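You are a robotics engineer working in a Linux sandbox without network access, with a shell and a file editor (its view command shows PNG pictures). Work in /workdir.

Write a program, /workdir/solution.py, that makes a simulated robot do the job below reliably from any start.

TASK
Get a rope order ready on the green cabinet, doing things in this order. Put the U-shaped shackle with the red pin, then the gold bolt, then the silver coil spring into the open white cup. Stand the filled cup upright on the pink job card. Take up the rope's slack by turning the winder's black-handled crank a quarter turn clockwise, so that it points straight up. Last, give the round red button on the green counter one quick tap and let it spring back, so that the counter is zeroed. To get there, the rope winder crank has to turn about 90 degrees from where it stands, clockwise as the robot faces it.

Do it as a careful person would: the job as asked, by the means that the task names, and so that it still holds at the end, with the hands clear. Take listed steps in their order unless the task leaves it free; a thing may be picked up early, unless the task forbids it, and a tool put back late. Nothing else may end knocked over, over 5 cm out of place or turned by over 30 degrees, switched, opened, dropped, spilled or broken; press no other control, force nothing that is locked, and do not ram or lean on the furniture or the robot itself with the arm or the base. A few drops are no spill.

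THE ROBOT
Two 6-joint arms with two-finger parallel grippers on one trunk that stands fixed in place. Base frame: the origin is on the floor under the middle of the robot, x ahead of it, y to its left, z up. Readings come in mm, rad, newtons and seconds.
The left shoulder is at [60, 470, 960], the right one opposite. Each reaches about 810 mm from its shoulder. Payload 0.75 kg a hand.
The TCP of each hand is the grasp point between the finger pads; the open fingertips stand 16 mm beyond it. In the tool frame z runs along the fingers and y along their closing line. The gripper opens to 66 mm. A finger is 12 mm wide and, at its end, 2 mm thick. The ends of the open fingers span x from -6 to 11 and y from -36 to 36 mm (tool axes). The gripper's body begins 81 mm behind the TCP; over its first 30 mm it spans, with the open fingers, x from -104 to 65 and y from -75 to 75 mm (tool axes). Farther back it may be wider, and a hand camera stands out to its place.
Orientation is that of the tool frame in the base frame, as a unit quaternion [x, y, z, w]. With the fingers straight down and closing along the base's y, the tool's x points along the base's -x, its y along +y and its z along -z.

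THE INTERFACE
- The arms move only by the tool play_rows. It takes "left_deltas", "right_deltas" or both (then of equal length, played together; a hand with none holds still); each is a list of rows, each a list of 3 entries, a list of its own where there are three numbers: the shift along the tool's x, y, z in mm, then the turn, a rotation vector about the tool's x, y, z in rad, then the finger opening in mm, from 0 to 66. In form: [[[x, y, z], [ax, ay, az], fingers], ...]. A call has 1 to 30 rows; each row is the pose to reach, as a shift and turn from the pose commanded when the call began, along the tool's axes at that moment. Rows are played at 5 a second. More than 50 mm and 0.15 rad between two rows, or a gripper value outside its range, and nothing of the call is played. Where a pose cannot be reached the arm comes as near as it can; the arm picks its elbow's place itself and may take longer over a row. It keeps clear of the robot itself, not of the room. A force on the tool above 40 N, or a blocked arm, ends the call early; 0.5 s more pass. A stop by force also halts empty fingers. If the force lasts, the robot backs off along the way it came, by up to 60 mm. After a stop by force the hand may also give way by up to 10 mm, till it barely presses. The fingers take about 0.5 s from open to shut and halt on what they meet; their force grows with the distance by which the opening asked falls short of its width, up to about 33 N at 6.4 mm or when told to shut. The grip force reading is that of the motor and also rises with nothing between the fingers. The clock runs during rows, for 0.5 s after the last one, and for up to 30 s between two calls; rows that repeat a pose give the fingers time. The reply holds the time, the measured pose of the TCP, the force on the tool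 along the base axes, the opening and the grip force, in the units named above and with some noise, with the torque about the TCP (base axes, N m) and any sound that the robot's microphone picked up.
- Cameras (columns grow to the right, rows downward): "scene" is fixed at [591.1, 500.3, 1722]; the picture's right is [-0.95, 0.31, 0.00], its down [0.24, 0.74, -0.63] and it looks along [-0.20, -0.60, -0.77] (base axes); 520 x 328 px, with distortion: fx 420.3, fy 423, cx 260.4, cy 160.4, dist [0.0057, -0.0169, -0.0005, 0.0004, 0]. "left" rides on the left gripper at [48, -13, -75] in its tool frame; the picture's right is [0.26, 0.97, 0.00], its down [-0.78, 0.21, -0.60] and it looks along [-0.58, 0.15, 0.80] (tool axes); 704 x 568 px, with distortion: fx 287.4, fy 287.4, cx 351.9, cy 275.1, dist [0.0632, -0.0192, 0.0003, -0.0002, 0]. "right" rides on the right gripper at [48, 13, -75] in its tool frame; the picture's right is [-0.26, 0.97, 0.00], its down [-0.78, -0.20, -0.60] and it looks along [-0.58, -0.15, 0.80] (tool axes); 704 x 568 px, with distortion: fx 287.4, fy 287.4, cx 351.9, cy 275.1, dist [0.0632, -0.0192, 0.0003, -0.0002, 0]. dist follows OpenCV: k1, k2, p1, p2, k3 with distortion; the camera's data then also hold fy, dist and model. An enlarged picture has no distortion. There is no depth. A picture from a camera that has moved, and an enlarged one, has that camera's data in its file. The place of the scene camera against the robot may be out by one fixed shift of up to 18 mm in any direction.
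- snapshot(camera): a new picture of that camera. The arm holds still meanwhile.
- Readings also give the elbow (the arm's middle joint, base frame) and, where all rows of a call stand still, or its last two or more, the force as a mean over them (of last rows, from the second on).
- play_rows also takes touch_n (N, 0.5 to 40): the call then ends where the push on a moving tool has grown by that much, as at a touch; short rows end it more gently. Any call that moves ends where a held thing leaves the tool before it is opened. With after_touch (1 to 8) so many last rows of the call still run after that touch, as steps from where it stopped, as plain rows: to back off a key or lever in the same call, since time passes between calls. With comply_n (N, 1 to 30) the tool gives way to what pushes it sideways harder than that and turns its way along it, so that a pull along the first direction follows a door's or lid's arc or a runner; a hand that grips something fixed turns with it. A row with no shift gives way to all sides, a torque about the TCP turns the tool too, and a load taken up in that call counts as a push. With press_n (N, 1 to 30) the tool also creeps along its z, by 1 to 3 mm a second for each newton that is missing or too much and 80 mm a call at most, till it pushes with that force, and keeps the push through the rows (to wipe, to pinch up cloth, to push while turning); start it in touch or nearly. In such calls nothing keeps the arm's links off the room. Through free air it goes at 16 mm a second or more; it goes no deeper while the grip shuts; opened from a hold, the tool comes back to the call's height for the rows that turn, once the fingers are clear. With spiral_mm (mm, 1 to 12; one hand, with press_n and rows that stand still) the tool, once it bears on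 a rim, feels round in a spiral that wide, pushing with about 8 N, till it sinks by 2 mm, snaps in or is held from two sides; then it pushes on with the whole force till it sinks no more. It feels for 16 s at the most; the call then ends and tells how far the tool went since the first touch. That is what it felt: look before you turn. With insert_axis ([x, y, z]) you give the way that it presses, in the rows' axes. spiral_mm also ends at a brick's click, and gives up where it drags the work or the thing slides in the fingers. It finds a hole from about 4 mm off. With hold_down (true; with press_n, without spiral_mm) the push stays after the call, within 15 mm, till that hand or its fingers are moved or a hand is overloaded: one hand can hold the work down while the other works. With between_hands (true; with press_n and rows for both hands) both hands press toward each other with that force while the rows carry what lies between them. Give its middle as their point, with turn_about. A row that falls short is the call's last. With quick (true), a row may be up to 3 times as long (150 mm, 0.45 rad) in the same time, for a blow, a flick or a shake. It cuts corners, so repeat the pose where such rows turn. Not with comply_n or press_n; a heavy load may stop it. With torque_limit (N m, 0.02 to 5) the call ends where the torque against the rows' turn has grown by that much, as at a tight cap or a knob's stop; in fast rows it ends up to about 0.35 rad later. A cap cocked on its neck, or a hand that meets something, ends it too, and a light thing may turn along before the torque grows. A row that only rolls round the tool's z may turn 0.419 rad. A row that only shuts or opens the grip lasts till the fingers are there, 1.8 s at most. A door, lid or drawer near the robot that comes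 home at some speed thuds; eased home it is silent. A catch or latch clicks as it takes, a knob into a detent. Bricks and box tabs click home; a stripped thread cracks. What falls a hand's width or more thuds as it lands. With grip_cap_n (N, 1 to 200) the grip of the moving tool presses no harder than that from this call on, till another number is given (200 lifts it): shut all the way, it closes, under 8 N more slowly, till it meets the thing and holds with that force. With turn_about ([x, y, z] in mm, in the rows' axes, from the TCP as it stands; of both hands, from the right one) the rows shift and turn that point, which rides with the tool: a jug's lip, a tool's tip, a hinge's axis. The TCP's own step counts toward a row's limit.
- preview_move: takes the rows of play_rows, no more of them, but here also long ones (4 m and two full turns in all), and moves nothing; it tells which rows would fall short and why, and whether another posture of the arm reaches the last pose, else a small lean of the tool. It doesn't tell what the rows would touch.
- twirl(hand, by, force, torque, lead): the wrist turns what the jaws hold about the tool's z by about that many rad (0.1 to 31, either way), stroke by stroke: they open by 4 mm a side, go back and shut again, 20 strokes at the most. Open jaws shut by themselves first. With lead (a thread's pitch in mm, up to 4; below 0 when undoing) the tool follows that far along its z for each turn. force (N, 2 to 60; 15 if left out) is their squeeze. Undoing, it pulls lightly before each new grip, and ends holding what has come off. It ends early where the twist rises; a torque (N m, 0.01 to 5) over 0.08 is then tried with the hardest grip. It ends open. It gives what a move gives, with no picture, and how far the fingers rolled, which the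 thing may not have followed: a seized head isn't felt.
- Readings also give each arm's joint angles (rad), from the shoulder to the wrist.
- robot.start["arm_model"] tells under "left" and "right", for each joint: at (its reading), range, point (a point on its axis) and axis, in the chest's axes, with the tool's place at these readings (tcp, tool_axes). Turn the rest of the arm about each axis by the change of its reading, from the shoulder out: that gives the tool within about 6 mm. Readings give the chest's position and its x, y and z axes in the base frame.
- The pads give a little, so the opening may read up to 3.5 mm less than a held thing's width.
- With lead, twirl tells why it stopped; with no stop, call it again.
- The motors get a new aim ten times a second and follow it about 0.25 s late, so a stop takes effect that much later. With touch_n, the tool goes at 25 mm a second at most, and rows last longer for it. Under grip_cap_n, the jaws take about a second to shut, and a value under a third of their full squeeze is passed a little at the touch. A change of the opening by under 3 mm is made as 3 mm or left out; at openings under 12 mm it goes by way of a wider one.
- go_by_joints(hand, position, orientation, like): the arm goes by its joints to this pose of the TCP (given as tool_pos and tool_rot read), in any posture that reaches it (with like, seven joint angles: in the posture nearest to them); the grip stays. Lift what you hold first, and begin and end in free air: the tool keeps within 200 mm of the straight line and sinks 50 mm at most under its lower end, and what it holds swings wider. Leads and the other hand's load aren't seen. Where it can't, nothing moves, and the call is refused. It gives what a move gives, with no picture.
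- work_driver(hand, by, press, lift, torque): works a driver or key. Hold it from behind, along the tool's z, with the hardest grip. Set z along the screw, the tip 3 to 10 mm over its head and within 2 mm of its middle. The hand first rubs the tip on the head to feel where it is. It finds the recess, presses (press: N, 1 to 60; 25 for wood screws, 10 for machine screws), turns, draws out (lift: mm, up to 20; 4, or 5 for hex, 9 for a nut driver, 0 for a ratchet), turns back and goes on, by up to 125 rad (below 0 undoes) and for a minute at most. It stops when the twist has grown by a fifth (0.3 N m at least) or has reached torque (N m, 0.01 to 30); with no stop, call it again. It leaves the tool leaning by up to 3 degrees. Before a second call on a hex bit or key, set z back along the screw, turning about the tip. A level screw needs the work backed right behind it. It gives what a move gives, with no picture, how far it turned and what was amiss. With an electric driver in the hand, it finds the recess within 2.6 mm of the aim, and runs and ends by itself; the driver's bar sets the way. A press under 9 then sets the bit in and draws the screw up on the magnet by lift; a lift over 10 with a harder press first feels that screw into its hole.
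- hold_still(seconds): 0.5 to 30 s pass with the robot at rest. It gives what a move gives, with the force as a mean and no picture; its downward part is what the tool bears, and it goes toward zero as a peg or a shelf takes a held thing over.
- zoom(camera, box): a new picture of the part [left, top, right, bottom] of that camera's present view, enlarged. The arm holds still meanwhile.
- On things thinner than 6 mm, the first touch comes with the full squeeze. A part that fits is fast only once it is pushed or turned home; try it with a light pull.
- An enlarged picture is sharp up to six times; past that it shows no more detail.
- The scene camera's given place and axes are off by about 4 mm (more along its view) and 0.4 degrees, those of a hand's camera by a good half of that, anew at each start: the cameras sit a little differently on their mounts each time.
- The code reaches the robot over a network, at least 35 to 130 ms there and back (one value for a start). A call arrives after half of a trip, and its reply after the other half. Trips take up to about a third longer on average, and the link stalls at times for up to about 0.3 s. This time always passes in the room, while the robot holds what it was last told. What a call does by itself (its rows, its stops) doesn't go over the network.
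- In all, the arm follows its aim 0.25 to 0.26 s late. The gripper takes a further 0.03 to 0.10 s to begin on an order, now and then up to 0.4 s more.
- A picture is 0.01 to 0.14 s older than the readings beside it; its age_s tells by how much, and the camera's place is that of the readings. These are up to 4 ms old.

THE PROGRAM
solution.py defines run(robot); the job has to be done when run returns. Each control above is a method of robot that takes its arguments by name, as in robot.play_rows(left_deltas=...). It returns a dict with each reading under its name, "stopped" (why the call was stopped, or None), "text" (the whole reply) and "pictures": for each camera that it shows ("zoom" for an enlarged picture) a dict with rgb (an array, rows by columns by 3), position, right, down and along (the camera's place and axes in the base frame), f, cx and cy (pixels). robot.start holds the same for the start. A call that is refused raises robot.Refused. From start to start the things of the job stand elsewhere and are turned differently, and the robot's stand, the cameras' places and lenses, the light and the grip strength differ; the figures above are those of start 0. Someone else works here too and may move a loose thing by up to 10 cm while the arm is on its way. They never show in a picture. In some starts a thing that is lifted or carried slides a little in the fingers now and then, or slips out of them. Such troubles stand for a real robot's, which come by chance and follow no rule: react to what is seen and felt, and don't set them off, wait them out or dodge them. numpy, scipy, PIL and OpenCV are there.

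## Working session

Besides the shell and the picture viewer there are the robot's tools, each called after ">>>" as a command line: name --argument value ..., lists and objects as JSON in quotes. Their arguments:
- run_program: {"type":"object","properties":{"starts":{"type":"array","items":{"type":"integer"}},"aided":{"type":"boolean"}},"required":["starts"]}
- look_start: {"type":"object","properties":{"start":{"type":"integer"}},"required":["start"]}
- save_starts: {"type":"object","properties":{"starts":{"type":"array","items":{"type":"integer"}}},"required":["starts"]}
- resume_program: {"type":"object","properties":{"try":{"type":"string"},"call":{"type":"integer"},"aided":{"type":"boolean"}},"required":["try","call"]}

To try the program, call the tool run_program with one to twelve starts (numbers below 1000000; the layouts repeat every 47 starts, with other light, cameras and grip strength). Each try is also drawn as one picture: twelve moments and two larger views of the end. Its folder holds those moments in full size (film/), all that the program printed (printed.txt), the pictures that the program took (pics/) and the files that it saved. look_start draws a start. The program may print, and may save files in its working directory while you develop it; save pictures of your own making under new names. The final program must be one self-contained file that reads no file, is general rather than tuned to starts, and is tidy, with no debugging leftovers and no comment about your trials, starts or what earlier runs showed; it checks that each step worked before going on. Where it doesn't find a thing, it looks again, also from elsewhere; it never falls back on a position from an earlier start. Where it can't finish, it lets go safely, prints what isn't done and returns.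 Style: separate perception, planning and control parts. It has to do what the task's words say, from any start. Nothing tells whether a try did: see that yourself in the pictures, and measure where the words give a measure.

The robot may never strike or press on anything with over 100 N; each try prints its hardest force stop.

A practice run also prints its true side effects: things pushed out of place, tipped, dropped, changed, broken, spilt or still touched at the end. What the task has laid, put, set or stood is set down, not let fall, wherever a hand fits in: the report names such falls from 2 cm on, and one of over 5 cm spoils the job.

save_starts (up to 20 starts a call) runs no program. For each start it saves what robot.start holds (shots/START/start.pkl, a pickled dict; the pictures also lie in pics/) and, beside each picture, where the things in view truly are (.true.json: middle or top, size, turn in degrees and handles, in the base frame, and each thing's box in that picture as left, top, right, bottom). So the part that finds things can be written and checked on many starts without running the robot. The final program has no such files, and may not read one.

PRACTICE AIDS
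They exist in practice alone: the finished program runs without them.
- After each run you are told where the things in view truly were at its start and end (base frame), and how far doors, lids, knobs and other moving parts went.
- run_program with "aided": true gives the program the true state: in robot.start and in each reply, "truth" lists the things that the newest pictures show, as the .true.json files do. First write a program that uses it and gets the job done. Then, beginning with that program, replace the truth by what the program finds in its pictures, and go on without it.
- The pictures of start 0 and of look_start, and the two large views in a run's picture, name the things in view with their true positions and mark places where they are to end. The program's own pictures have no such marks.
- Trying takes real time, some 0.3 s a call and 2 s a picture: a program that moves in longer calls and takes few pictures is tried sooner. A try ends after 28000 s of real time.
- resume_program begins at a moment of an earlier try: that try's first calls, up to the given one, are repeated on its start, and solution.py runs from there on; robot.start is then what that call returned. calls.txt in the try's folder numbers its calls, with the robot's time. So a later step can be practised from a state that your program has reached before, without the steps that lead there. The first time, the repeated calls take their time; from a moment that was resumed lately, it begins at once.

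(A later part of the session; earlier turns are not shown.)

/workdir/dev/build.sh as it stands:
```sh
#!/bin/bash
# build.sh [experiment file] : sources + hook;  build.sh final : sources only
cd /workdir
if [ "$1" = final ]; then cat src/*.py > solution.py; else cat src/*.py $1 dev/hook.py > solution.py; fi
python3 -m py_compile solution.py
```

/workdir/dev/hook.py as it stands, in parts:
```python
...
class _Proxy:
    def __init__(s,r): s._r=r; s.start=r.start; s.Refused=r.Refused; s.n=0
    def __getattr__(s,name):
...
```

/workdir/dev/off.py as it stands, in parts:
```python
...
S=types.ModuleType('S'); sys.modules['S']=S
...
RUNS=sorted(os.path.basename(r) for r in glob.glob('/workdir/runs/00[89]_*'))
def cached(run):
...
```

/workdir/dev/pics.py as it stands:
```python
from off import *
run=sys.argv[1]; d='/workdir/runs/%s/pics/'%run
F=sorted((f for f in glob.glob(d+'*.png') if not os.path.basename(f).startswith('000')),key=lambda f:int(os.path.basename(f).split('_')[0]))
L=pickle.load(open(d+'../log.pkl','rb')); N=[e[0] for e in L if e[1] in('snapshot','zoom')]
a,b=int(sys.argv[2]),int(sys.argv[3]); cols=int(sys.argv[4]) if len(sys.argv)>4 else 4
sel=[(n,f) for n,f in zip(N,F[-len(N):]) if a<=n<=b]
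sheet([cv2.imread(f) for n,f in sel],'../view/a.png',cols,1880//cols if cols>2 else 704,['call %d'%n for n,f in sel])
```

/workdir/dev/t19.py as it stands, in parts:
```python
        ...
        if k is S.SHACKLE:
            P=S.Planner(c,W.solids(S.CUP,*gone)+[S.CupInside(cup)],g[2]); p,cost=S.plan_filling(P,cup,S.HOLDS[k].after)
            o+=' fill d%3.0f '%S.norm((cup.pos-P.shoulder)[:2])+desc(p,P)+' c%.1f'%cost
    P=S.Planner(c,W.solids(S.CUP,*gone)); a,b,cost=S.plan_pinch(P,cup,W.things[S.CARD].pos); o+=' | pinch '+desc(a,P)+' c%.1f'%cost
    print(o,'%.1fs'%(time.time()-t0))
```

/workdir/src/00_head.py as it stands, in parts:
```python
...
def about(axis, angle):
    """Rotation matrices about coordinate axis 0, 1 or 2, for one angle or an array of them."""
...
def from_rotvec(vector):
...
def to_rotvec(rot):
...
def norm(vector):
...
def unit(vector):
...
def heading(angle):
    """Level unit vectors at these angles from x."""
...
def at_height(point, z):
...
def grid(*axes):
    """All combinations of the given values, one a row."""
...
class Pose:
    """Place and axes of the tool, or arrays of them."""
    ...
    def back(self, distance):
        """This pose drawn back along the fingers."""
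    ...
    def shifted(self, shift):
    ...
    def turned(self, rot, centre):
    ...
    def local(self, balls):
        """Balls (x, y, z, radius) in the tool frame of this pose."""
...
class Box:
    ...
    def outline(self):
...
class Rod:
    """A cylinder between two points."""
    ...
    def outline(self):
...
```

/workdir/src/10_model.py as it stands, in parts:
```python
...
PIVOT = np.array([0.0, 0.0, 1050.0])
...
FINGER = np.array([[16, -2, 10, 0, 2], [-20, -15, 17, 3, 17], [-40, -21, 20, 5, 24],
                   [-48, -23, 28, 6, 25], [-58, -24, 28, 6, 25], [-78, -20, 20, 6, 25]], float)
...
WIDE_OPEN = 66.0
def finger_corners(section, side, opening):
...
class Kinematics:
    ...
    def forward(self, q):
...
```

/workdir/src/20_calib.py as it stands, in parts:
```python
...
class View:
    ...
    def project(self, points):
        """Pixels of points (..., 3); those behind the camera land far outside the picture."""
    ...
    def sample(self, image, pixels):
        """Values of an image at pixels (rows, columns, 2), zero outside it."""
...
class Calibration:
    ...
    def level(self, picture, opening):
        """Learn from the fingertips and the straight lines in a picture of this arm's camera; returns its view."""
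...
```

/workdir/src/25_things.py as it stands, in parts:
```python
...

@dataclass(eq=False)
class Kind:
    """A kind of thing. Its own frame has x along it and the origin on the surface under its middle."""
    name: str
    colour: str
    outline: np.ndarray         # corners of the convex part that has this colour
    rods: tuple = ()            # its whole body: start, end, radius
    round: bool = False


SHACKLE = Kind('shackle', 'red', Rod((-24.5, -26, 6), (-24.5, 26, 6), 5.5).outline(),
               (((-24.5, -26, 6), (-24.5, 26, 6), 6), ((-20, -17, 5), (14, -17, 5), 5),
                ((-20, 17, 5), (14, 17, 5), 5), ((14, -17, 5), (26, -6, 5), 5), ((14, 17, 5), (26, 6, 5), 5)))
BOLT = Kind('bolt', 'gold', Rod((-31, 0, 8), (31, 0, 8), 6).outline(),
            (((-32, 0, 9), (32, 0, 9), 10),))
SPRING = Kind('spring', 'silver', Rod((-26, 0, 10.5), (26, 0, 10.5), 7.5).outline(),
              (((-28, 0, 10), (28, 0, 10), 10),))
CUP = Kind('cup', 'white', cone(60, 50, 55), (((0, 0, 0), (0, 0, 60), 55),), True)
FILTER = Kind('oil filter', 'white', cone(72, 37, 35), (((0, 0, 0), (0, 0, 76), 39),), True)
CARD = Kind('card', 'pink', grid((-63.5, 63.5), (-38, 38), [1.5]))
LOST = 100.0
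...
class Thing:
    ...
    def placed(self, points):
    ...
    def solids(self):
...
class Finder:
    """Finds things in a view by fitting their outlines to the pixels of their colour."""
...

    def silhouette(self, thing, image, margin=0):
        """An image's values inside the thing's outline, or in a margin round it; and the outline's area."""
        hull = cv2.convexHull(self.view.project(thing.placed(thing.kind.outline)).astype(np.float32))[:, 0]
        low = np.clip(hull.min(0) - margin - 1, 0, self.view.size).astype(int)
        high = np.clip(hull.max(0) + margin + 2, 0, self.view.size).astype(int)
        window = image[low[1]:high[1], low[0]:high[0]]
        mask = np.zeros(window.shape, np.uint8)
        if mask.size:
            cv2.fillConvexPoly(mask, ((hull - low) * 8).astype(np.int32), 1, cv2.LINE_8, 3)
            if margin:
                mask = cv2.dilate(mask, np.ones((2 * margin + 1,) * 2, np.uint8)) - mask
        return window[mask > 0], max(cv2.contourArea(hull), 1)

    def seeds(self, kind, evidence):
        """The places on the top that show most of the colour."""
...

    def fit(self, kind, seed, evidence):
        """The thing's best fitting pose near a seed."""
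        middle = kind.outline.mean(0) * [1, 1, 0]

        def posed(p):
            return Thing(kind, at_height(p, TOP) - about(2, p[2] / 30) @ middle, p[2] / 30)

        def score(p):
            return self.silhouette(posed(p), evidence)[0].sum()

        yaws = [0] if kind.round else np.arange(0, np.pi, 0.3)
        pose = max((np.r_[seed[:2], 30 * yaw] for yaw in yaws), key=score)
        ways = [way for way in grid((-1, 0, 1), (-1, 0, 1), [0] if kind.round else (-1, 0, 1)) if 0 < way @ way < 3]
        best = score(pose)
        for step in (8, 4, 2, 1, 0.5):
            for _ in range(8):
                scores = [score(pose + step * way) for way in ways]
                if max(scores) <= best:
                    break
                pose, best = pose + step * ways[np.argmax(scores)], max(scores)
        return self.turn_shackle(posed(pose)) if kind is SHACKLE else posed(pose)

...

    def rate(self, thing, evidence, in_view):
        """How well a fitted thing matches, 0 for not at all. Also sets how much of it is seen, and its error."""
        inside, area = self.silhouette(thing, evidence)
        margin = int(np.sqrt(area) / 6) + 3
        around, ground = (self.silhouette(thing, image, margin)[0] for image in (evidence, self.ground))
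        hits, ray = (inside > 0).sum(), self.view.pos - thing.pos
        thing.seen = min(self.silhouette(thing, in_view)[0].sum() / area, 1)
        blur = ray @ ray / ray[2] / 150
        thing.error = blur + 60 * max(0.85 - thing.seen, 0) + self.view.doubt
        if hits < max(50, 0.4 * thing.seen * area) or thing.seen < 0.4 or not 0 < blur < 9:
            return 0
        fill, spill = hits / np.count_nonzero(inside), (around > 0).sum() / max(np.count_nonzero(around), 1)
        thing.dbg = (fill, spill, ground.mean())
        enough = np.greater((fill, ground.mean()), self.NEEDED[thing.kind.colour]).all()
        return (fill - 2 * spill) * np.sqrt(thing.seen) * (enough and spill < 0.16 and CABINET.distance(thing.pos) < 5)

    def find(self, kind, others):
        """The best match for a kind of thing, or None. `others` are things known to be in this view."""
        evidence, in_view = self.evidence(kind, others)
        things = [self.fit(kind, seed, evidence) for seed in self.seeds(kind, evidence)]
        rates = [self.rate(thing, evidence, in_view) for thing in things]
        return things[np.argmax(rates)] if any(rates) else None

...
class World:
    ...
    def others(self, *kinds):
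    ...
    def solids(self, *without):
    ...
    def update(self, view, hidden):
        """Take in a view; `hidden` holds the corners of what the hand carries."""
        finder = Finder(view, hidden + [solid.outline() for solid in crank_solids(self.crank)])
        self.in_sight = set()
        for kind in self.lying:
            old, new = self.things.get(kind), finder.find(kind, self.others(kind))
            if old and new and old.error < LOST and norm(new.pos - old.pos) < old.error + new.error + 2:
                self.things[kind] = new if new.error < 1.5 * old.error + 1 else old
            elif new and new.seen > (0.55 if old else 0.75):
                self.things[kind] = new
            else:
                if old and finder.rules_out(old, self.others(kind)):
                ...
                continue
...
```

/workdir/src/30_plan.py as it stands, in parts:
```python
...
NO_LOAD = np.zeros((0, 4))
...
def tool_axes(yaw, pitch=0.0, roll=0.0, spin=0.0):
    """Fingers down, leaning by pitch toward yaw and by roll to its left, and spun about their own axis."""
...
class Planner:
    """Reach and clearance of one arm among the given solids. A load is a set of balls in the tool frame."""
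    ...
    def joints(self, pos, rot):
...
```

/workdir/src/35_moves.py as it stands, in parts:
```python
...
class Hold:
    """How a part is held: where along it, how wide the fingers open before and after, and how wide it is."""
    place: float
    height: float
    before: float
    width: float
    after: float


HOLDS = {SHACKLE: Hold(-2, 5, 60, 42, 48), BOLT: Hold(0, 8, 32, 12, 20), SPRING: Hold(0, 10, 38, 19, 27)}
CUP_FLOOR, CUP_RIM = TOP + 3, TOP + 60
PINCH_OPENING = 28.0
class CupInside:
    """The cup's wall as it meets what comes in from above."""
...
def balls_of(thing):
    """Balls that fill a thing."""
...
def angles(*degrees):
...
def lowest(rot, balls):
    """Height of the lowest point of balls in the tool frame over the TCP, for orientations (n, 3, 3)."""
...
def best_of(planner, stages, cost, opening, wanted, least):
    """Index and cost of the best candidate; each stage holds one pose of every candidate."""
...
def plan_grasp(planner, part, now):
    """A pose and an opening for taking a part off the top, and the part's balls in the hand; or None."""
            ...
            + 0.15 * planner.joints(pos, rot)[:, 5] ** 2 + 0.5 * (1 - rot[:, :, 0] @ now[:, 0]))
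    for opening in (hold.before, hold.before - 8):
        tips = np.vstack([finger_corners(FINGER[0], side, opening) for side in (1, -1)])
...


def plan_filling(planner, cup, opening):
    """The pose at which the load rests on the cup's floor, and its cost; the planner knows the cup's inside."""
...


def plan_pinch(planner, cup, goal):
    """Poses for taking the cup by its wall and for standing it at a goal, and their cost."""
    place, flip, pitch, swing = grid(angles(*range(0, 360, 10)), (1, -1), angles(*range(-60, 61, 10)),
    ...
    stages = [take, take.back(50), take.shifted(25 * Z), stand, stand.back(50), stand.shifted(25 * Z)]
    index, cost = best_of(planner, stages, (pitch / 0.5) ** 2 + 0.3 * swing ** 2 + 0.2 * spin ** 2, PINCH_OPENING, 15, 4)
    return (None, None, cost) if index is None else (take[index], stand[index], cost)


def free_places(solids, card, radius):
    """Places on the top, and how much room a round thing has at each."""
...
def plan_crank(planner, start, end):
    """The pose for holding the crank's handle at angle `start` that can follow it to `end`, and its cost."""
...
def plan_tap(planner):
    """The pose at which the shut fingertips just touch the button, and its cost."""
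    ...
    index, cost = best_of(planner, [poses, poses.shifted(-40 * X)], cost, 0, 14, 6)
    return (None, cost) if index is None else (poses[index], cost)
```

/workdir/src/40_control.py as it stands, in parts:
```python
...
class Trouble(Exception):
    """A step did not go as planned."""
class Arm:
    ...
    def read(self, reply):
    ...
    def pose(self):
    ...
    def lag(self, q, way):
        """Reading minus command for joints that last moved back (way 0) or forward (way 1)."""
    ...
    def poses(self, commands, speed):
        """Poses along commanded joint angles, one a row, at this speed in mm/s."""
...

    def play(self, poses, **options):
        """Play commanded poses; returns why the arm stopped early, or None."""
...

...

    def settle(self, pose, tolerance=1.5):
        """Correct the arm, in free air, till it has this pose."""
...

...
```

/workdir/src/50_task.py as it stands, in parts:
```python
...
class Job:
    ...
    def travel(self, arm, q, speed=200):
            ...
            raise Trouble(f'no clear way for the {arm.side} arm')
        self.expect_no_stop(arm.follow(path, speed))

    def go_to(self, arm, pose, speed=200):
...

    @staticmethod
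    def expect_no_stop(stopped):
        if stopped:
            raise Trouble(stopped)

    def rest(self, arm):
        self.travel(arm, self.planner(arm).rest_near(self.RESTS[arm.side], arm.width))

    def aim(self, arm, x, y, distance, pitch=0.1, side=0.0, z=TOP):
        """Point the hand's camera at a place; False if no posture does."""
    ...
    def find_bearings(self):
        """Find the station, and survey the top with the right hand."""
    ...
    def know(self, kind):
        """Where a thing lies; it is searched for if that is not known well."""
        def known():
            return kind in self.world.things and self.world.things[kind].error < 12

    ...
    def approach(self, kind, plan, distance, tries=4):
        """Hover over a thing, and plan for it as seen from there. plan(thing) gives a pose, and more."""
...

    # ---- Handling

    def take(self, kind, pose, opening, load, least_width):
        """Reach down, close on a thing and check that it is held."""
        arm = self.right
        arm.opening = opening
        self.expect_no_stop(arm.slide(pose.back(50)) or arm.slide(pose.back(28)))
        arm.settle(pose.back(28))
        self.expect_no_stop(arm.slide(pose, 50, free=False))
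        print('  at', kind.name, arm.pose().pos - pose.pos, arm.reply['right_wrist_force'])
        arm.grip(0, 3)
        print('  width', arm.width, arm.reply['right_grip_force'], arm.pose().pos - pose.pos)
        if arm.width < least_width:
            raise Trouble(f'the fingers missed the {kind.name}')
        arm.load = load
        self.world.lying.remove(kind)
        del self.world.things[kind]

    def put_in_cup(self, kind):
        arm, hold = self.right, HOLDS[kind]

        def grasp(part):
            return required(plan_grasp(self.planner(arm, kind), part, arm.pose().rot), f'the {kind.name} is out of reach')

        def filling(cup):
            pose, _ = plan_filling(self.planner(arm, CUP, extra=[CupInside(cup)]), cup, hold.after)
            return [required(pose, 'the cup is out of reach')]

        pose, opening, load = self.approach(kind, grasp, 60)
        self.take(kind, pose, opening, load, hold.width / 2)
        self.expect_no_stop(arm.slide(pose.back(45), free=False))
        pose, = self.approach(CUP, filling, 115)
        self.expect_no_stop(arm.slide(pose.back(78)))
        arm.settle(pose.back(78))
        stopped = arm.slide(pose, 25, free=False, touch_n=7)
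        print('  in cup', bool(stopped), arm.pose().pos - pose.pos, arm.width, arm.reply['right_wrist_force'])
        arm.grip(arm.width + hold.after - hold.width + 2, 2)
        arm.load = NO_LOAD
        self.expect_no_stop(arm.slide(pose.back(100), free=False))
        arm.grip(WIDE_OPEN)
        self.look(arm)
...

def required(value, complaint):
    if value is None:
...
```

```bash
cd /workdir && python3 - <<'EOF'
p='src/40_control.py'; s=open(p).read()
a=s.index("    def play(self, poses"); b=s.index("    def settle(")
s=s[:a]+'''    def play(self, poses):
        """Play commanded poses; returns why the arm stopped early, or None."""
        for first in range(0, len(poses), 30):
            part, (pos, rot) = poses[first:first + 30], self.command
            rows = [[(rot.T @ (p - pos)).tolist(), to_rotvec(rot.T @ r).tolist(), float(self.opening)] for p, r in part]
            self.read(self.robot.play_rows(**{self.side + '_deltas': rows}))
            if self.reply['stopped']:
                self.command, self.command_known = self.kin.forward(self.q), False
                return self.reply['stopped']
            self.command = part[-1]
        return None

    def take_bearings(self):
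        """After a stop the commanded pose is only roughly known, so set it afresh. For free air only."""
        if not self.command_known:
            pos, rot = self.kin.forward(self.q - self.lag(self.q, self.way))
            self.read(self.robot.go_by_joints(hand=self.side, position=pos.tolist(),
                                              orientation=Rotation.from_matrix(rot).as_quat().tolist(),
                                              like=self.reply[self.side + '_joint angles']))
            self.command_known = not self.reply['stopped']
            self.command = (pos, rot) if self.command_known else self.kin.forward(self.q)

    def follow(self, path, speed=200, free=True):
        """Move along joint angles. Moves through free air also refine the lag.

        With the elbow nearly straight, friction alone can read as too much force; then the move is taken up again.
        """
        start = self.q
        for tries_left in (2, 1, 0):
            commands = self.commands(path)
            stopped = self.play(self.poses(commands, speed))
            if not stopped:
                break
            if not (tries_left and 'force' in stopped and self.q[2] < 0.9):
                raise Trouble(stopped)
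            path = path[norm(path - self.q).argmin():]
        if free and self.command_known:
            surprise = self.q - commands[-1] - self.lag(self.q, self.way)
            moved = np.abs(self.q - start) > 0.004
            self.learnt_lag[self.way, range(6)] += 0.6 * moved * np.clip(surprise, -0.012, 0.012)

    def slide(self, pose, speed=100, free=True):
        """Move straight to a pose."""
        here = self.pose()
        turn = to_rotvec(pose.rot @ here.rot.T)
        share = np.linspace(0, 1, int(max(norm(pose.pos - here.pos) / 8, norm(turn) / 0.04)) + 2)[1:, None]
        path = self.calibration.joints(here.pos + share * (pose.pos - here.pos), from_rotvec(share * turn) @ here.rot)
        self.follow(path, speed, free)

    def settle(self, pose):
        """Correct the arm, in free air, till it has this pose."""
        for _ in range(2):
            if norm(self.pose().pos - pose.pos) > 2.5:
                self.slide(pose, 60)

    def grip(self, opening, rows=1):
        self.opening = opening
        self.play([self.command] * rows)

    def look(self):
        """A view from the hand's camera, once the arm is at rest."""
        self.play([self.command])
        return self.calibration.level(self.robot.snapshot(camera=self.side)['pictures'][self.side], self.width)


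'''
open(p,'w').write(s)

p='src/25_things.py'; s=open(p).read()
s=s.replace('''    def rate(self, thing, evidence, in_view):''','''    def support(self, thing, evidence):
        """The share of the outline that shows as an edge of the colour, in the direction where it is least."""
        hull = self.outline(thing)
        hull = np.vstack([hull, hull[:1]])
        run = np.r_[0, np.cumsum(norm(np.diff(hull, axis=0)))]
        points = np.stack([np.interp(np.linspace(0, run[-1], 81), run, c) for c in hull.T], 1)
        middles, normals = (points[1:] + points[:-1]) / 2, unit(np.diff(points, axis=0)) @ [[0, -1], [1, 0]]
        inner, outer = self.view.sample(evidence, middles + (3 + run[-1] / 150) * np.stack([-normals, normals]))
        normals = normals[(inner > 0) & (outer < 0)]
        return np.linalg.eigvalsh(normals.T @ normals / len(middles))[0]

    def rate(self, thing, evidence, in_view):''')
s=s.replace('''    def silhouette(self, thing, image, margin=0):
        """An image's values inside the thing's outline, or in a margin round it; and the outline's area."""
        hull = cv2.convexHull(self.view.project(thing.placed(thing.kind.outline)).astype(np.float32))[:, 0]
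''','''    def outline(self, thing):
        return cv2.convexHull(self.view.project(thing.placed(thing.kind.outline)).astype(np.float32))[:, 0]

    def silhouette(self, thing, image, margin=0):
        """An image's values inside the thing's outline, or in a margin round it; and the outline's area."""
        hull = self.outline(thing)
''')
s=s.replace("thing.error = blur + 60 * max(0.85 - thing.seen, 0) + self.view.doubt","thing.support = self.support(thing, evidence)\n        thing.error = blur + 60 * max(0.85 - thing.seen, 0) + self.view.doubt")
open(p,'w').write(s)
EOF
cat dev/t15.py; cat dev/cache.py; ls /tmp/c_*
```

```text
from off import *
import time
N={S.SHACKLE:'shackle',S.BOLT:'hex bolt',S.CUP:'stain cup',S.FILTER:'new oil filter',S.CARD:'index card',S.SPRING:'coil spring'}
R={k:[] for k in N}; t0=time.time(); nv=0; bad=[]
for run in RUNS:
    V,T,pv=cached(run)
    for v in V:
        F=S.Finder(v,[S.Rod((-82,70,1050),(0,70,1050),12).outline()]); found=[]; nv+=1
        for k,n in N.items():
            t=F.find(k,found); c,y=T[n]
            u=v.project(c); vis=0<u[0]<704 and 0<u[1]<568 and F.free[int(u[1]),int(u[0])]
            if t:
                found.append(t); e=t.pos[:2]-c[:2]; P=360 if k is S.SHACKLE else 180; dy=0 if k.round else (np.degrees(t.yaw)-y+P/2)%P-P/2
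                R[k].append((np.hypot(*e),abs(dy),t.seen,t.error,*t.dbg))
                if np.hypot(*e)>t.error+5 or (abs(dy)>8 and t.seen>0.8): print(v.name,n,'err',e,'%.0f'%dy,'seen %.2f err %.1f fill %.2f spill %.2f gr %.2f'%(t.seen,t.error,*t.dbg))
            elif vis and S.norm(c-v.pos)<450 and F.silhouette(S.Thing(k,S.at_height(c,880),np.radians(y)),F.free)[0].sum()>0.6*F.silhouette(S.Thing(k,S.at_height(c,880),np.radians(y)),F.free)[1]: print(v.name,n,'MISSED at',u.round(),'%.0f'%S.norm(c-v.pos))
print((time.time()-t0)/nv)
for k,r in R.items():
    r=np.array(r); w=r[r[:,2]>0.9]; print(k.name,len(r),len(w),'err',np.percentile(w[:,0],[50,90,100]),'yaw',np.percentile(w[:,1],[50,90,100]),'fill',np.percentile(w[:,4],[0,10,50]),'spill',np.percentile(w[:,5],[50,90,100]),'gr',np.percentile(w[:,6],[0,10,50]))
from off import *
D={}
for run in RUNS:
    V,T,C,pv=replay(run)
    for v in V: v.rgb=v.rgb.astype(np.uint8); v.tint=v.tint.astype(np.float16)
    pickle.dump((V,T,pv),open('/tmp/c_%s.pkl'%run,'wb'))
/tmp/c_008_start1.pkl
/tmp/c_008_start16.pkl
/tmp/c_008_start40.pkl
/tmp/c_009_start14.pkl
/tmp/c_009_start21.pkl
/tmp/c_009_start26.pkl
/tmp/c_009_start30.pkl
/tmp/c_009_start37.pkl
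/tmp/c_009_start4.pkl
/tmp/c_009_start46.pkl
/tmp/c_009_start9.pkl
```

```bash
cd /workdir/dev && cat > t22.py <<'EOF'
from off import *
N={S.CUP:'stain cup',S.FILTER:'new oil filter',S.SHACKLE:'shackle',S.BOLT:'hex bolt',S.CARD:'index card',S.SPRING:'coil spring'}
R={k:[] for k in N}; rng=np.random.default_rng(0)
for run in RUNS:
    V,T,pv=cached(run)
    for v in V:
      for rep in range(2):
        F=S.Finder(v,[S.Rod((-82,70,1050),(0,70,1050),12).outline()])
        known={k:S.Thing(k,S.at_height(T[n][0],880),np.radians(T[n][1])) for k,n in N.items()}
        free=F.free.copy()
        for k,n in N.items():
            c,y=T[n]; u=v.project(c); F.free=free
            if not(-100<u[0]<800 and -100<u[1]<660): continue
            if rep:
                a=rng.uniform(0,6.28); yy,xx=np.mgrid[:568,:704]; r=np.ptp(F.outline(known[k]),axis=0).mean()/2
                F.free=free&((xx-u[0])*np.cos(a)+(yy-u[1])*np.sin(a)<r*rng.uniform(-0.2,0.6))
            t=F.find(k,[o for kk,o in known.items() if kk is not k])
            if t:
                e=t.pos[:2]-c[:2]; P=360 if k is S.SHACKLE else 180; dy=0 if k.round else (np.degrees(t.yaw)-y+P/2)%P-P/2
                ray=v.pos-t.pos
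                R[k].append((np.hypot(*e),abs(dy),t.seen,t.support,ray@ray/ray[2]/150+v.doubt))
for k,r in R.items():
    r=np.array(r); print(k.name)
    for a,b in zip([0,.01,.02,.04,.07,.12,.2],[.01,.02,.04,.07,.12,.2,1]):
        m=(r[:,3]>=a)&(r[:,3]<b)
        if m.any(): print('  sup %.2f n%3d'%(a,m.sum()),'err',np.percentile(r[m,0],[50,90,100]).round(1),'yaw',np.percentile(r[m,1],[50,90,100]).round(0),'seen',np.percentile(r[m,2],[0,50,100]),'base %.1f'%np.median(r[m,4]))
EOF
time python3 t22.py
```

```text
cup
  sup 0.00 n  2 err [6.7 7.8 8.1] yaw [0. 0. 0.] seen [0.43 0.58 0.72] base 5.0
  sup 0.02 n  5 err [ 3.8 14.8 17. ] yaw [0. 0. 0.] seen [0.4  0.5  0.79] base 5.3
  sup 0.04 n  6 err [ 3.9  9.3 13. ] yaw [0. 0. 0.] seen [0.4  0.49 0.55] base 4.8
  sup 0.07 n 10 err [2.2 3.4 5.7] yaw [0. 0. 0.] seen [0.48 0.61 0.77] base 5.2
  sup 0.12 n 22 err [2.1 4.  5.4] yaw [0. 0. 0.] seen [0.46 0.6  1.  ] base 4.8
  sup 0.20 n 98 err [ 2.1  5.3 15. ] yaw [0. 0. 0.] seen [0.42 0.97 1.  ] base 5.0
oil filter
  sup 0.02 n  2 err [1.2 1.4 1.4] yaw [0. 0. 0.] seen [0.55 0.63 0.7 ] base 5.0
  sup 0.04 n  1 err [3.9 3.9 3.9] yaw [0. 0. 0.] seen [0.41 0.41 0.41] base 3.3
  sup 0.07 n  3 err [4.  4.2 4.3] yaw [0. 0. 0.] seen [0.46 0.63 0.74] base 4.8
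  sup 0.12 n 22 err [ 2.2  6.4 11.5] yaw [0. 0. 0.] seen [0.43 0.54 0.81] base 4.5
  sup 0.20 n 88 err [ 2.1  4.6 19. ] yaw [0. 0. 0.] seen [0.41 0.94 1.  ] base 4.8
shackle
  sup 0.00 n  1 err [2.3 2.3 2.3] yaw [0. 0. 0.] seen [0.73 0.73 0.73] base 2.9
  sup 0.04 n  7 err [2.2 3.7 4.7] yaw [1. 2. 2.] seen [0.44 0.52 0.68] base 3.9
  sup 0.07 n 14 err [1.  2.2 3.2] yaw [0. 1. 5.] seen [0.47 0.74 1.  ] base 3.9
  sup 0.12 n 35 err [1.2 3.3 7.9] yaw [0. 1. 2.] seen [1. 1. 1.] base 3.0
  sup 0.20 n  3 err [9. 9. 9.] yaw [2. 2. 2.] seen [1. 1. 1.] base 9.9
bolt
  sup 0.04 n 18 err [2.7 4.3 5.6] yaw [2. 3. 8.] seen [0.43 0.6  0.9 ] base 3.8
  sup 0.07 n 20 err [2.2 5.9 8.9] yaw [1. 2. 2.] seen [0.47 0.82 1.  ] base 3.2
  sup 0.12 n 26 err [1.9 3.6 6.5] yaw [0. 1. 2.] seen [0.86 1.   1.  ] base 2.9
card
  sup 0.00 n  1 err [18.4 18.4 18.4] yaw [0. 0. 0.] seen [0.64 0.64 0.64] base 4.8
  sup 0.02 n  1 err [1.8 1.8 1.8] yaw [0. 0. 0.] seen [0.56 0.56 0.56] base 4.1
  sup 0.04 n  4 err [1.5 4.3 5.4] yaw [0. 1. 1.] seen [0.47 0.57 0.88] base 4.3
  sup 0.07 n 11 err [ 1.1  1.8 36.6] yaw [ 0.  0. 90.] seen [0.42 0.59 0.77] base 3.9
  sup 0.12 n 22 err [1.1 3.5 4.5] yaw [0. 0. 1.] seen [0.43 0.61 1.  ] base 3.7
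  sup 0.20 n 45 err [ 1.1  3.9 14.5] yaw [0. 0. 1.] seen [0.41 1.   1.  ] base 4.0
spring
  sup 0.00 n  2 err [8.3 8.9 9.1] yaw [ 6.  9. 10.] seen [0.45 0.57 0.69] base 7.0
  sup 0.02 n  2 err [2.9 3.8 4. ] yaw [5. 8. 9.] seen [0.42 0.58 0.74] base 8.5
  sup 0.04 n  6 err [4.8 6.  6.1] yaw [ 3. 12. 15.] seen [0.4  0.48 0.67] base 4.5
  sup 0.07 n 22 err [3.  4.9 9.6] yaw [ 3.  9. 12.] seen [0.42 0.65 0.98] base 3.6
  sup 0.12 n 33 err [ 3.4  6.9 12.5] yaw [ 3.  9. 10.] seen [0.45 1.   1.  ] base 4.4
  sup 0.20 n 10 err [2.1 7.  7. ] yaw [1. 4. 7.] seen [1. 1. 1.] base 3.2
real	0m21.135s
user	0m20.750s
sys	0m0.543s
```

```bash
cd /workdir && python3 - <<'EOF'
p='src/25_things.py'; s=open(p).read()
s=s.replace("""        thing.support = self.support(thing, evidence)
        thing.error = blur + 60 * max(0.85 - thing.seen, 0) + self.view.doubt
        if hits < max(50, 0.4 * thing.seen * area) or thing.seen < 0.4 or not 0 < blur < 9:
            return 0
""","""        thing.error = blur + self.view.doubt + 4 * (1 - thing.seen) + 0.2 / max(self.support(thing, evidence), 0.005)
        if hits < max(50, 0.4 * thing.seen * area) or thing.seen < 0.4 * thing.kind.telling or not 0 < blur < 9:
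            return 0
""")
s=s.replace("        thing.dbg = (fill, spill, ground.mean())\n","")
s=s.replace("""    round: bool = False
""","""    round: bool = False
    telling: float = 1.0        # the less this is, the smaller the part of it that tells it from all else
""")
s=s.replace("CARD = Kind('card', 'pink', grid((-63.5, 63.5), (-38, 38), [1.5]))","CARD = Kind('card', 'pink', grid((-63.5, 63.5), (-38, 38), [1.5]), telling=0.15)")
s=s.replace("elif new and new.seen > (0.55 if old else 0.75):","elif new and new.seen > kind.telling * (0.55 if old else 0.75):")
s=s.replace('''    def fit(self, kind, seed, evidence):
        """The thing's best fitting pose near a seed."""''','''    def fit(self, kind, seed, yaws, evidence):
        """The thing's best fitting pose near a seed, beginning with the best of these yaws."""''')
s=s.replace("        yaws = [0] if kind.round else np.arange(0, np.pi, 0.3)\n","")
s=s.replace('''    def find(self, kind, others):
        """The best match for a kind of thing, or None. `others` are things known to be in this view."""
        evidence, in_view = self.evidence(kind, others)
        things = [self.fit(kind, seed, evidence) for seed in self.seeds(kind, evidence)]
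''','''    def find(self, kind, others, hint=None):
        """The best match for a kind of thing, or None. `others` are the known things, `hint` is its last pose."""
        evidence, in_view = self.evidence(kind, others)
        yaws = [0] if kind.round else np.arange(0, np.pi, 0.3)
        things = [self.fit(kind, seed, yaws, evidence) for seed in self.seeds(kind, evidence)]
        if hint and things:
            things.append(self.fit(kind, hint.placed(kind.outline.mean(0)), [hint.yaw], evidence))
''')
s=s.replace("""            old, new = self.things.get(kind), finder.find(kind, self.others(kind))
""","""            old = self.things.get(kind)
            new = finder.find(kind, self.others(kind), old)
""")
open(p,'w').write(s)

p='src/35_moves.py'; s=open(p).read()
s=s.replace('''    """How a part is held: where along it, how wide the fingers open before and after, and how wide it is."""
    place: float
    height: float
    before: float
    width: float
    after: float


HOLDS = {SHACKLE: Hold(-2, 5, 60, 42, 48), BOLT: Hold(0, 8, 32, 12, 20), SPRING: Hold(0, 10, 38, 19, 27)}
''','''    """How a part is held, and how it goes into the cup."""
    place: float                # where along the part the fingers take it,
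    height: float               # and how high
    width: float
    opening: float              # of the fingers as they come
    bed: float                  # how high over the cup's floor it is let go, on the parts before it
    aside: float                # how far beside the cup's middle


HOLDS = {SHACKLE: Hold(2, 5, 48, 66, 2, 0), BOLT: Hold(0, 8, 19, 42, 9, 12), SPRING: Hold(0, 10, 19, 42, 13, -14)}
LET_GO = 7.0                    # how much the fingers open to let go
''')
s=s.replace("for opening in (hold.before, hold.before - 8):","for opening in (hold.opening, hold.opening - 8):")
a=s.index("def plan_filling("); b=s.index("def plan_pinch(")
s=s[:a]+'''def plan_filling(planner, cup, hold):
    """The pose at which the load is let go in the cup, or None; the planner knows the cup's inside."""
    turn, pitch, roll, ahead = grid(angles(*range(-165, 166, 15)), angles(*range(-25, 26, 5)), angles(0, -8, 8),
                                    (-8, -4, 0, 4, 8, 12, 16)).T
    bearing, opening = planner.bearing(cup.pos), hold.width + LET_GO
    rot = tool_axes(bearing + turn, pitch, roll)
    middle = rot @ planner.load[:, :3].mean(0)
    pos = cup.pos + ahead[:, None] * heading(bearing) + hold.aside * rot[..., 1] - middle
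    tips = np.vstack([finger_corners(FINGER[0], side, opening) for side in (1, -1)])
    pos[:, 2] = CUP_FLOOR + hold.bed - np.minimum(lowest(rot, planner.load), (rot[:, 2] @ tips.T).min(1))
    drop = pos[:, 2] + middle[:, 2] - planner.load[:, 3].mean() - CUP_FLOOR - hold.bed
    poses = Pose(pos, rot)
    cost = (pitch / 0.5) ** 2 + (roll / 0.25) ** 2 + (ahead / 25) ** 2 + 0.25 * turn ** 2 + (drop / 10) ** 2
    index, _ = best_of(planner, [poses, poses.back(40), poses.back(80)], cost, opening, 9, 0)
    return None if index is None else poses[index]


'''+s[b:]
s=s.replace('''    """Poses for taking the cup by its wall and for standing it at a goal, and their cost."""''','''    """Poses for taking the cup by its wall and for standing it at a goal, or None."""''')
s=s.replace('''    index, cost = best_of(planner, stages, (pitch / 0.5) ** 2 + 0.3 * swing ** 2 + 0.2 * spin ** 2, PINCH_OPENING, 15, 4)
    return (None, None, cost) if index is None else (take[index], stand[index], cost)''','''    cost = (pitch / 0.5) ** 2 + 0.3 * swing ** 2 + 0.2 * spin ** 2
    index, _ = best_of(planner, stages, cost, PINCH_OPENING, 15, 4)
    return None if index is None else (take[index], stand[index])''')
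s=s.replace('''        return (None, cost) if index is None else (poses[index], cost)''','XX')
open(p,'w').write(s.rstrip('\n')+'\n\n\n')

p='src/50_task.py'; s=open(p).read()
s=s.replace("        self.expect_no_stop(arm.follow(path, speed))","        arm.follow(path, speed)")
s=s.replace('''    @staticmethod
    def expect_no_stop(stopped):
        if stopped:
            raise Trouble(stopped)

''','')
s=s.replace("self.world.things[kind].error < 12","self.world.things[kind].error < 13")
a=s.index("    # ---- Handling"); b=s.index("def required(")
s=s[:a]+'''    # ---- Handling

    def take(self, kind, pose, opening, load):
        """Reach down and close on a thing."""
        arm = self.right
        arm.opening = opening
        arm.slide(pose.back(50))
        arm.slide(pose.back(32))
        arm.settle(pose.back(32))
        arm.slide(pose, 50, free=False)
        print('  at', kind.name, arm.pose().pos - pose.pos, arm.reply['right_wrist_force'], arm.q)
        arm.grip(0, 3)
        print('  width', arm.width, arm.reply['right_grip_force'], arm.pose().pos - pose.pos)
        arm.load = load
        self.world.lying.remove(kind)
        del self.world.things[kind]

    def put_in_cup(self, kind):
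        arm, hold = self.right, HOLDS[kind]

        def grasp(part):
            return required(plan_grasp(self.planner(arm, kind), part, arm.pose().rot), f'the {kind.name} is out of reach')

        def filling(cup):
            return [required(plan_filling(self.planner(arm, CUP, extra=[CupInside(cup)]), cup, hold), 'the cup is out of reach')]

        pose, opening, load = self.approach(kind, grasp, 60)
        self.take(kind, pose, opening, load)
        arm.slide(pose.back(45), free=False)
        pose, = self.approach(CUP, filling, 115)
        arm.slide(pose.back(80))
        arm.settle(pose.back(80))
        arm.slide(pose, 60, free=False)
        print('  in cup', arm.pose().pos - pose.pos, arm.width, arm.reply['right_wrist_force'], arm.q)
        arm.grip(arm.width + LET_GO + 2, 2)
        arm.load = NO_LOAD
        arm.slide(pose.back(80), free=False)
        arm.opening = WIDE_OPEN
        arm.slide(pose.back(115))
        self.look(arm)

    def move_cup(self, goal):
        arm = self.right

        def pinch(cup):
            take, stand = required(plan_pinch(self.planner(arm, CUP), cup, goal), 'the cup is out of reach')
            return take, stand, take.local(balls_of(cup))

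        take, stand, load = self.approach(CUP, pinch, 85)
        self.take(CUP, take, PINCH_OPENING, load)
        arm.look()
        arm.slide(take.shifted(25 * Z), 50, free=False)
        arm.look()
        self.go_to(arm, stand.shifted(25 * Z), 100)
        arm.look()
        arm.slide(stand, 30, free=False)
        print('  stood', arm.pose().pos - stand.pos, arm.width, arm.reply['right_wrist_force'], arm.q)
        arm.look()
        arm.grip(PINCH_OPENING, 2)
        arm.load = NO_LOAD
        self.world.lying.insert(0, CUP)
        self.world.things[CUP] = Thing(CUP, goal, error=10)
        arm.slide(stand.back(60), free=False)
        arm.opening = WIDE_OPEN
        self.aim(arm, *goal[:2], 170)
        self.look(arm)
        print('  cup', self.world.things[CUP], self.world.things[CARD])

    def bring_cup_near(self):
        arm, cup = self.right, self.know(CUP)
        planner = self.planner(arm, CUP)
        if norm((cup.pos - planner.shoulder)[:2]) < 610:
            return
        for kind in HOLDS:
            self.know(kind)
        planner = self.planner(arm, CUP)
        places, room, off_card = free_places(planner.solids, self.know(CARD), 55)
        reach = norm((places - planner.shoulder)[:, :2])
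        cost = (np.maximum(reach - 560, 0) / 40) ** 2 + (np.maximum(45 - room, 0) / 20) ** 2 + norm(places - cup.pos) / 200 + (np.maximum(10 - off_card, 0) / 10) ** 2
        goal = places[np.where((room > 8) & (off_card > -3), cost, np.inf).argmin()]
        print('cup to', goal, 'from', cup.pos)
        self.move_cup(goal)

    def best_arm(self, plan, *without):
        """The arm for which a plan costs least; the other one is drawn back."""
        arm, other = sorted((self.left, self.right), key=lambda arm: plan(Planner(arm.calibration, self.world.solids(*without)))[1])
        self.rest(other)
        return arm

    def turn_crank(self):
        arm = self.best_arm(lambda planner: plan_crank(planner, 0, np.pi / 2), 'crank')
        for look in [(-30, 170, 230, 0.6, 0.0, 920), (-20, 40, 230, 0.6, 0.2, 950)]:
            if self.aim(arm, *look):
                self.look(arm)
        hold, _ = plan_crank(self.planner(arm, 'crank'), 0, np.pi / 2)
        self.go_to(arm, hold.back(90))
        self.look(arm)
        arm.opening = 50
        arm.slide(hold.back(55))
        arm.settle(hold.back(55))
        arm.slide(hold, 50)
        print('  at crank', arm.pose().pos - hold.pos, arm.reply[arm.side + '_wrist_force'], arm.q)
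        arm.grip(0, 3)
        print('  width', arm.width, arm.pose().pos - hold.pos)
        arm.look()
        last = 0
        for end in np.radians([20, 45, 70, 90]):
            poses = [hold.turned(about(0, a), PIVOT) for a in np.linspace(last, end, 6)[1:]]
            arm.follow(np.array([arm.calibration.joints(p.pos, p.rot) for p in poses]), 60, free=False)
            last = end
            print('  turned', np.degrees(end), arm.pose().pos - poses[-1].pos, np.degrees(to_rotvec(arm.pose().rot @ hold.rot.T)), arm.reply[arm.side + '_wrist_force'], arm.reply[arm.side + '_wrist_torque'], arm.width)
        arm.look()
        arm.grip(50, 2)
        arm.slide(poses[-1].back(90))
        arm.grip(WIDE_OPEN)
        self.world.crank = np.pi / 2
        self.look(arm)

    def tap_button(self):
        arm = self.best_arm(plan_tap)
        pose, _ = plan_tap(self.planner(arm))
        self.go_to(arm, pose.back(70))
        self.look(arm)
        arm.opening = 0
        arm.slide(pose.shifted(-40 * X))
        arm.slide(pose.shifted(-15 * X))
        arm.settle(pose.shifted(-15 * X))
        arm.look()
        print('  before tap', arm.pose().pos - pose.pos, arm.reply[arm.side + '_wrist_force'])
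        path = np.array([arm.calibration.joints(pose.pos + depth * X, pose.rot) for depth in (14, 14, -15, -30)])
        arm.play(list(zip(*arm.kin.forward(arm.commands(path)))))
        print('  after tap', arm.pose().pos - pose.pos, arm.reply['text'][-300:])
        arm.opening = WIDE_OPEN
        arm.slide(pose.back(70))
        self.look(arm)
        self.rest(arm)


'''+s[b:]
open(p,'w').write(s)
EOF
cat > dev/x_fill.py <<'EOF'
def run(robot):
    job=Job(robot); job.find_bearings()
    job.bring_cup_near()
    for k in HOLDS: job.put_in_cup(k)
    job.move_cup(job.know(CARD).pos)
    job.turn_crank()
    job.tap_button()
EOF
sed -i 's/def __init__(s,r): s._r=r/def __init__(s,r): s._r=r/' dev/hook.py
python3 - <<'EOF'
p='/workdir/src/25_things.py'; s=open(p).read()
s=s.replace("@dataclass(eq=False)\nclass Kind:","@dataclass(eq=False, repr=False)\nclass Kind:")
open(p,'w').write(s)
EOF
dev/build.sh dev/x_fill.py && cd dev && sed -i "s/p,cost=S.plan_filling(P,cup,S.HOLDS\[k\].after)/p=S.plan_filling(P,cup,S.HOLDS[k]); cost=0/; s/a,b,cost=S.plan_pinch(P,cup,W.things\[S.CARD\].pos)/a,b=S.plan_pinch(P,cup,W.things[S.CARD].pos) or (None,None)/" t19.py && python3 t19.py "range(0,47,4)"
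```

```text
 0 | t 0 r  0 s  69 o66 fill d692 NONE c0.0 | t 0 r  0 s  55 o42 | t14 r 10 s  36 o42 | pinch t40 r -5 s -33 c0.0 0.1s
 4 | t 0 r  0 s -50 o66 fill d675 NONE c0.0 | t10 r  0 s  -2 o42 | t40 r  0 s -44 o42 | pinch t40 r -5 s -32 c0.0 0.1s
 8 | t 0 r  0 s -29 o66 fill d589 t15 r  0 s   0 c0.0 | t 0 r  0 s -16 o42 | t10 r  0 s  64 o42 | pinch t11 r -5 s -47 c0.0 0.7s
12 | t 0 r  0 s  56 o66 fill d535 t10 r  0 s  -0 c0.0 | t 0 r  0 s -16 o42 | t30 r  0 s   1 o42 | pinch t 5 r  5 s  34 c0.0 1.3s
16 | t 0 r  0 s -39 o66 fill d535 t15 r  0 s   0 c0.0 | t 0 r  0 s -31 o42 | t10 r  0 s -25 o42 | pinch t 5 r  5 s  26 c0.0 1.4s
20 | t 0 r  0 s  68 o66 fill d662 NONE c0.0 | t 0 r  0 s 108 o42 | t 0 r  0 s -38 o42 | pinch t30 r -5 s -35 c0.0 0.2s
24 | t 0 r  0 s  82 o66 fill d505 t10 r  0 s  -0 c0.0 | t 0 r  0 s  57 o42 | t 0 r  0 s 102 o42 | pinch t 5 r  5 s  11 c0.0 1.8s
28 | t 0 r  0 s  31 o66 fill d654 NONE c0.0 | t 0 r  0 s  46 o42 | t20 r  0 s  -6 o42 | pinch t30 r -5 s -35 c0.0 0.2s
32 | t 0 r  0 s -23 o66 fill d629 t21 r  8 s  33 c0.0 | t 0 r  0 s  22 o42 | t10 r  0 s  16 o42 | pinch t21 r  5 s  43 c0.0 0.4s
36 | t 0 r  0 s  84 o66 fill d594 t20 r  0 s   0 c0.0 | t 0 r  0 s  41 o42 | t30 r  0 s  -9 o42 | pinch t11 r -5 s -48 c0.0 0.7s
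40 | t31 r-10 s -48 o66 fill d793 NONE c0.0 | t10 r  0 s  56 o42 | t51 r 10 s  42 o42 | pinch NONE c0.0 0.1s
44 | t 0 r  0 s  63 o66 fill d675 NONE c0.0 | t 0 r  0 s -27 o42 | t20 r 20 s  89 o42 | pinch t40 r -5 s -30 c0.0 0.1s
```

>>> run_program --starts '[0]'

```text
start 0: the program crashed; ended at 112 s after 107 calls; force stops 0; side effects: shackle is still touched; picture: runs/011_start0/film.png
truly, at the start (base frame, mm): shackle middle [440.0, -313.0, 885.0], turned -47.0 degrees; stain cup middle [682.0, -168.0, 910.0], turned 93.0 degrees; hex bolt middle [448.0, -235.0, 891.0], turned -24.0 degrees; coil spring middle [498.0, -103.0, 889.0], turned 3.0 degrees; index card middle [595.0, -354.0, 881.0], turned -91.0 degrees; rope winder crank middle [584.0, 12.0, 1050.0], turned to 90.0 degrees (shut 0.0, open 360.0); counter reset button middle [511.0, 195.0, 935.0], slid to -0.0 (shut 0.0, open 6.0); rope reel middle [630.0, 200.0, 1180.0], turned to 55.8 degrees (shut 0.0, open 360.0); stock spares drawer middle [462.0, -293.0, 778.0], slid to 0.0 (shut 0.0, open 288.0); stock pliers drawer middle [462.0, 193.0, 778.0], slid to 0.0 (shut 0.0, open 288.0); screwdriver middle [461.0, 44.0, 746.0], turned 0.0 degrees; carburetor middle [417.0, -348.0, 763.0], turned -84.0 degrees; stock drivers drawer middle [462.0, -50.0, 778.0], slid to 0.0 (shut 0.0, open 288.0); screwdriver middle [497.0, -101.0, 746.0], turned 21.0 degrees
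truly, at the end (base frame, mm): shackle middle [559.0, -233.0, 1006.0], turned 26.0 degrees; stain cup middle [577.0, -224.0, 910.0], turned 96.0 degrees; hex bolt middle [448.0, -235.0, 891.0], turned -24.0 degrees; coil spring middle [498.0, -103.0, 889.0], turned 3.0 degrees; index card middle [595.0, -354.0, 881.0], turned -91.0 degrees; rope winder crank middle [584.0, 12.0, 1050.0], turned to 90.0 degrees (shut 0.0, open 360.0); counter reset button middle [511.0, 195.0, 935.0], slid to -0.0 (shut 0.0, open 6.0); new oil filter middle [713.0, -300.0, 918.0], turned -90.0 degrees; stock spares drawer middle [462.0, -293.0, 778.0], slid to 0.0 (shut 0.0, open 288.0); carburetor middle [417.0, -348.0, 763.0], turned -84.0 degrees; stock drivers drawer middle [462.0, -50.0, 778.0], slid to 0.0 (shut 0.0, open 288.0); screwdriver middle [497.0, -101.0, 746.0], turned 21.0 degrees; rope reel middle [630.0, 200.0, 1180.0], turned to 55.8 degrees (shut 0.0, open 360.0); nut bin middle [600.0, -600.0, 917.0], turned -90.0 degrees; stock pliers drawer middle [462.0, 193.0, 778.0], slid to 0.0 (shut 0.0, open 288.0); stock brushes drawer middle [462.0, -293.0, 641.0], slid to 0.0 (shut 0.0, open 288.0)
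truly, parts that move: rope winder crank turns from 0 (shut) to 360 (open) degrees: 90 at the start, 90 to 90 on the way, 90 at the end; counter reset button slides from 0 (shut) to 6 (open) mm: -0 at the start, -0 to -0 on the way, -0 at the end; rope reel turns from 0 (shut) to 360 (open) degrees: 55.8 at the start, 55.8 to 55.8 on the way, 55.8 at the end; stock spares drawer slides from 0 (shut) to 288 (open) mm: 0 at the start, 0 to 0 on the way, 0 at the end; stock pliers drawer slides from 0 (shut) to 288 (open) mm: 0 at the start, 0 to 0 on the way, 0 at the end; stock drivers drawer slides from 0 (shut) to 288 (open) mm: 0 at the start, 0 to 0 on the way, 0 at the end; stock brushes drawer slides from 0 (shut) to 288 (open) mm: 0 at the start, 0 to 0 on the way, 0 at the end; stock sprockets drawer slides from 0 (shut) to 288 (open) mm: 0 at the start, 0 to 0 on the way, 0 at the end
cup to [  57. -234.  880.] from [ 163.  -177.5  880. ]
  at cup [ 1.9 -0.5  0.7] [-26.3, -13.1, -3.4] [ 0.5  0.8  0.9  0.3  0.8 -0.5]
  width 4.2 33.3 [1.6 0.6 0.1]
  stood [ 1.1 -0.7 -0.3] 4.2 [2.9, 1.8, 8.6] [ 0.5  0.4  1.7  0.4  0.5 -0.7]
  cup Thing(kind=<<run_path>.Kind object at 0x7f47e7322ea0>, pos=array([  58. , -233.5,  880. ]), yaw=np.float64(0.0), seen=1, error=np.float64(3.134559681722077)) Thing(kind=<<run_path>.Kind object at 0x7f47e7316450>, pos=array([  75. , -364.5,  880. ]), yaw=np.float64(1.55), seen=1, error=np.float64(3.97517408797944))
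  at shackle [1.  0.2 0.4] [3.3, 0.6, 6.5] [ 0.4  0.3  1.7 -0.   1.1  1.3]
  width 46.5 33.4 [ 0.5  0.9 -0.4]
Traceback (most recent call last):
  File "solution.py", line 1457, in run
    try: _run(_Proxy(robot))
         ~~~~^^^^^^^^^^^^^^^
  File "solution.py", line 1433, in run
    for k in HOLDS: job.put_in_cup(k)
                    ~~~~~~~~~~~~~~^^^
  File "solution.py", line 1317, in put_in_cup
    pose, = self.approach(CUP, filling, 115)
            ~~~~~~~~~~~~~^^^^^^^^^^^^^^^^^^^
  File "solution.py", line 1286, in approach
    raise Trouble(f'the {kind.name} is not seen from near by')
<run_path>.Trouble: the cup is not seen from near by
```

```bash
cd /workdir/dev && python3 pics.py 011_start0 14 200 5; grep -c . ../runs/011_start0/calls.txt
```

```text
107
```

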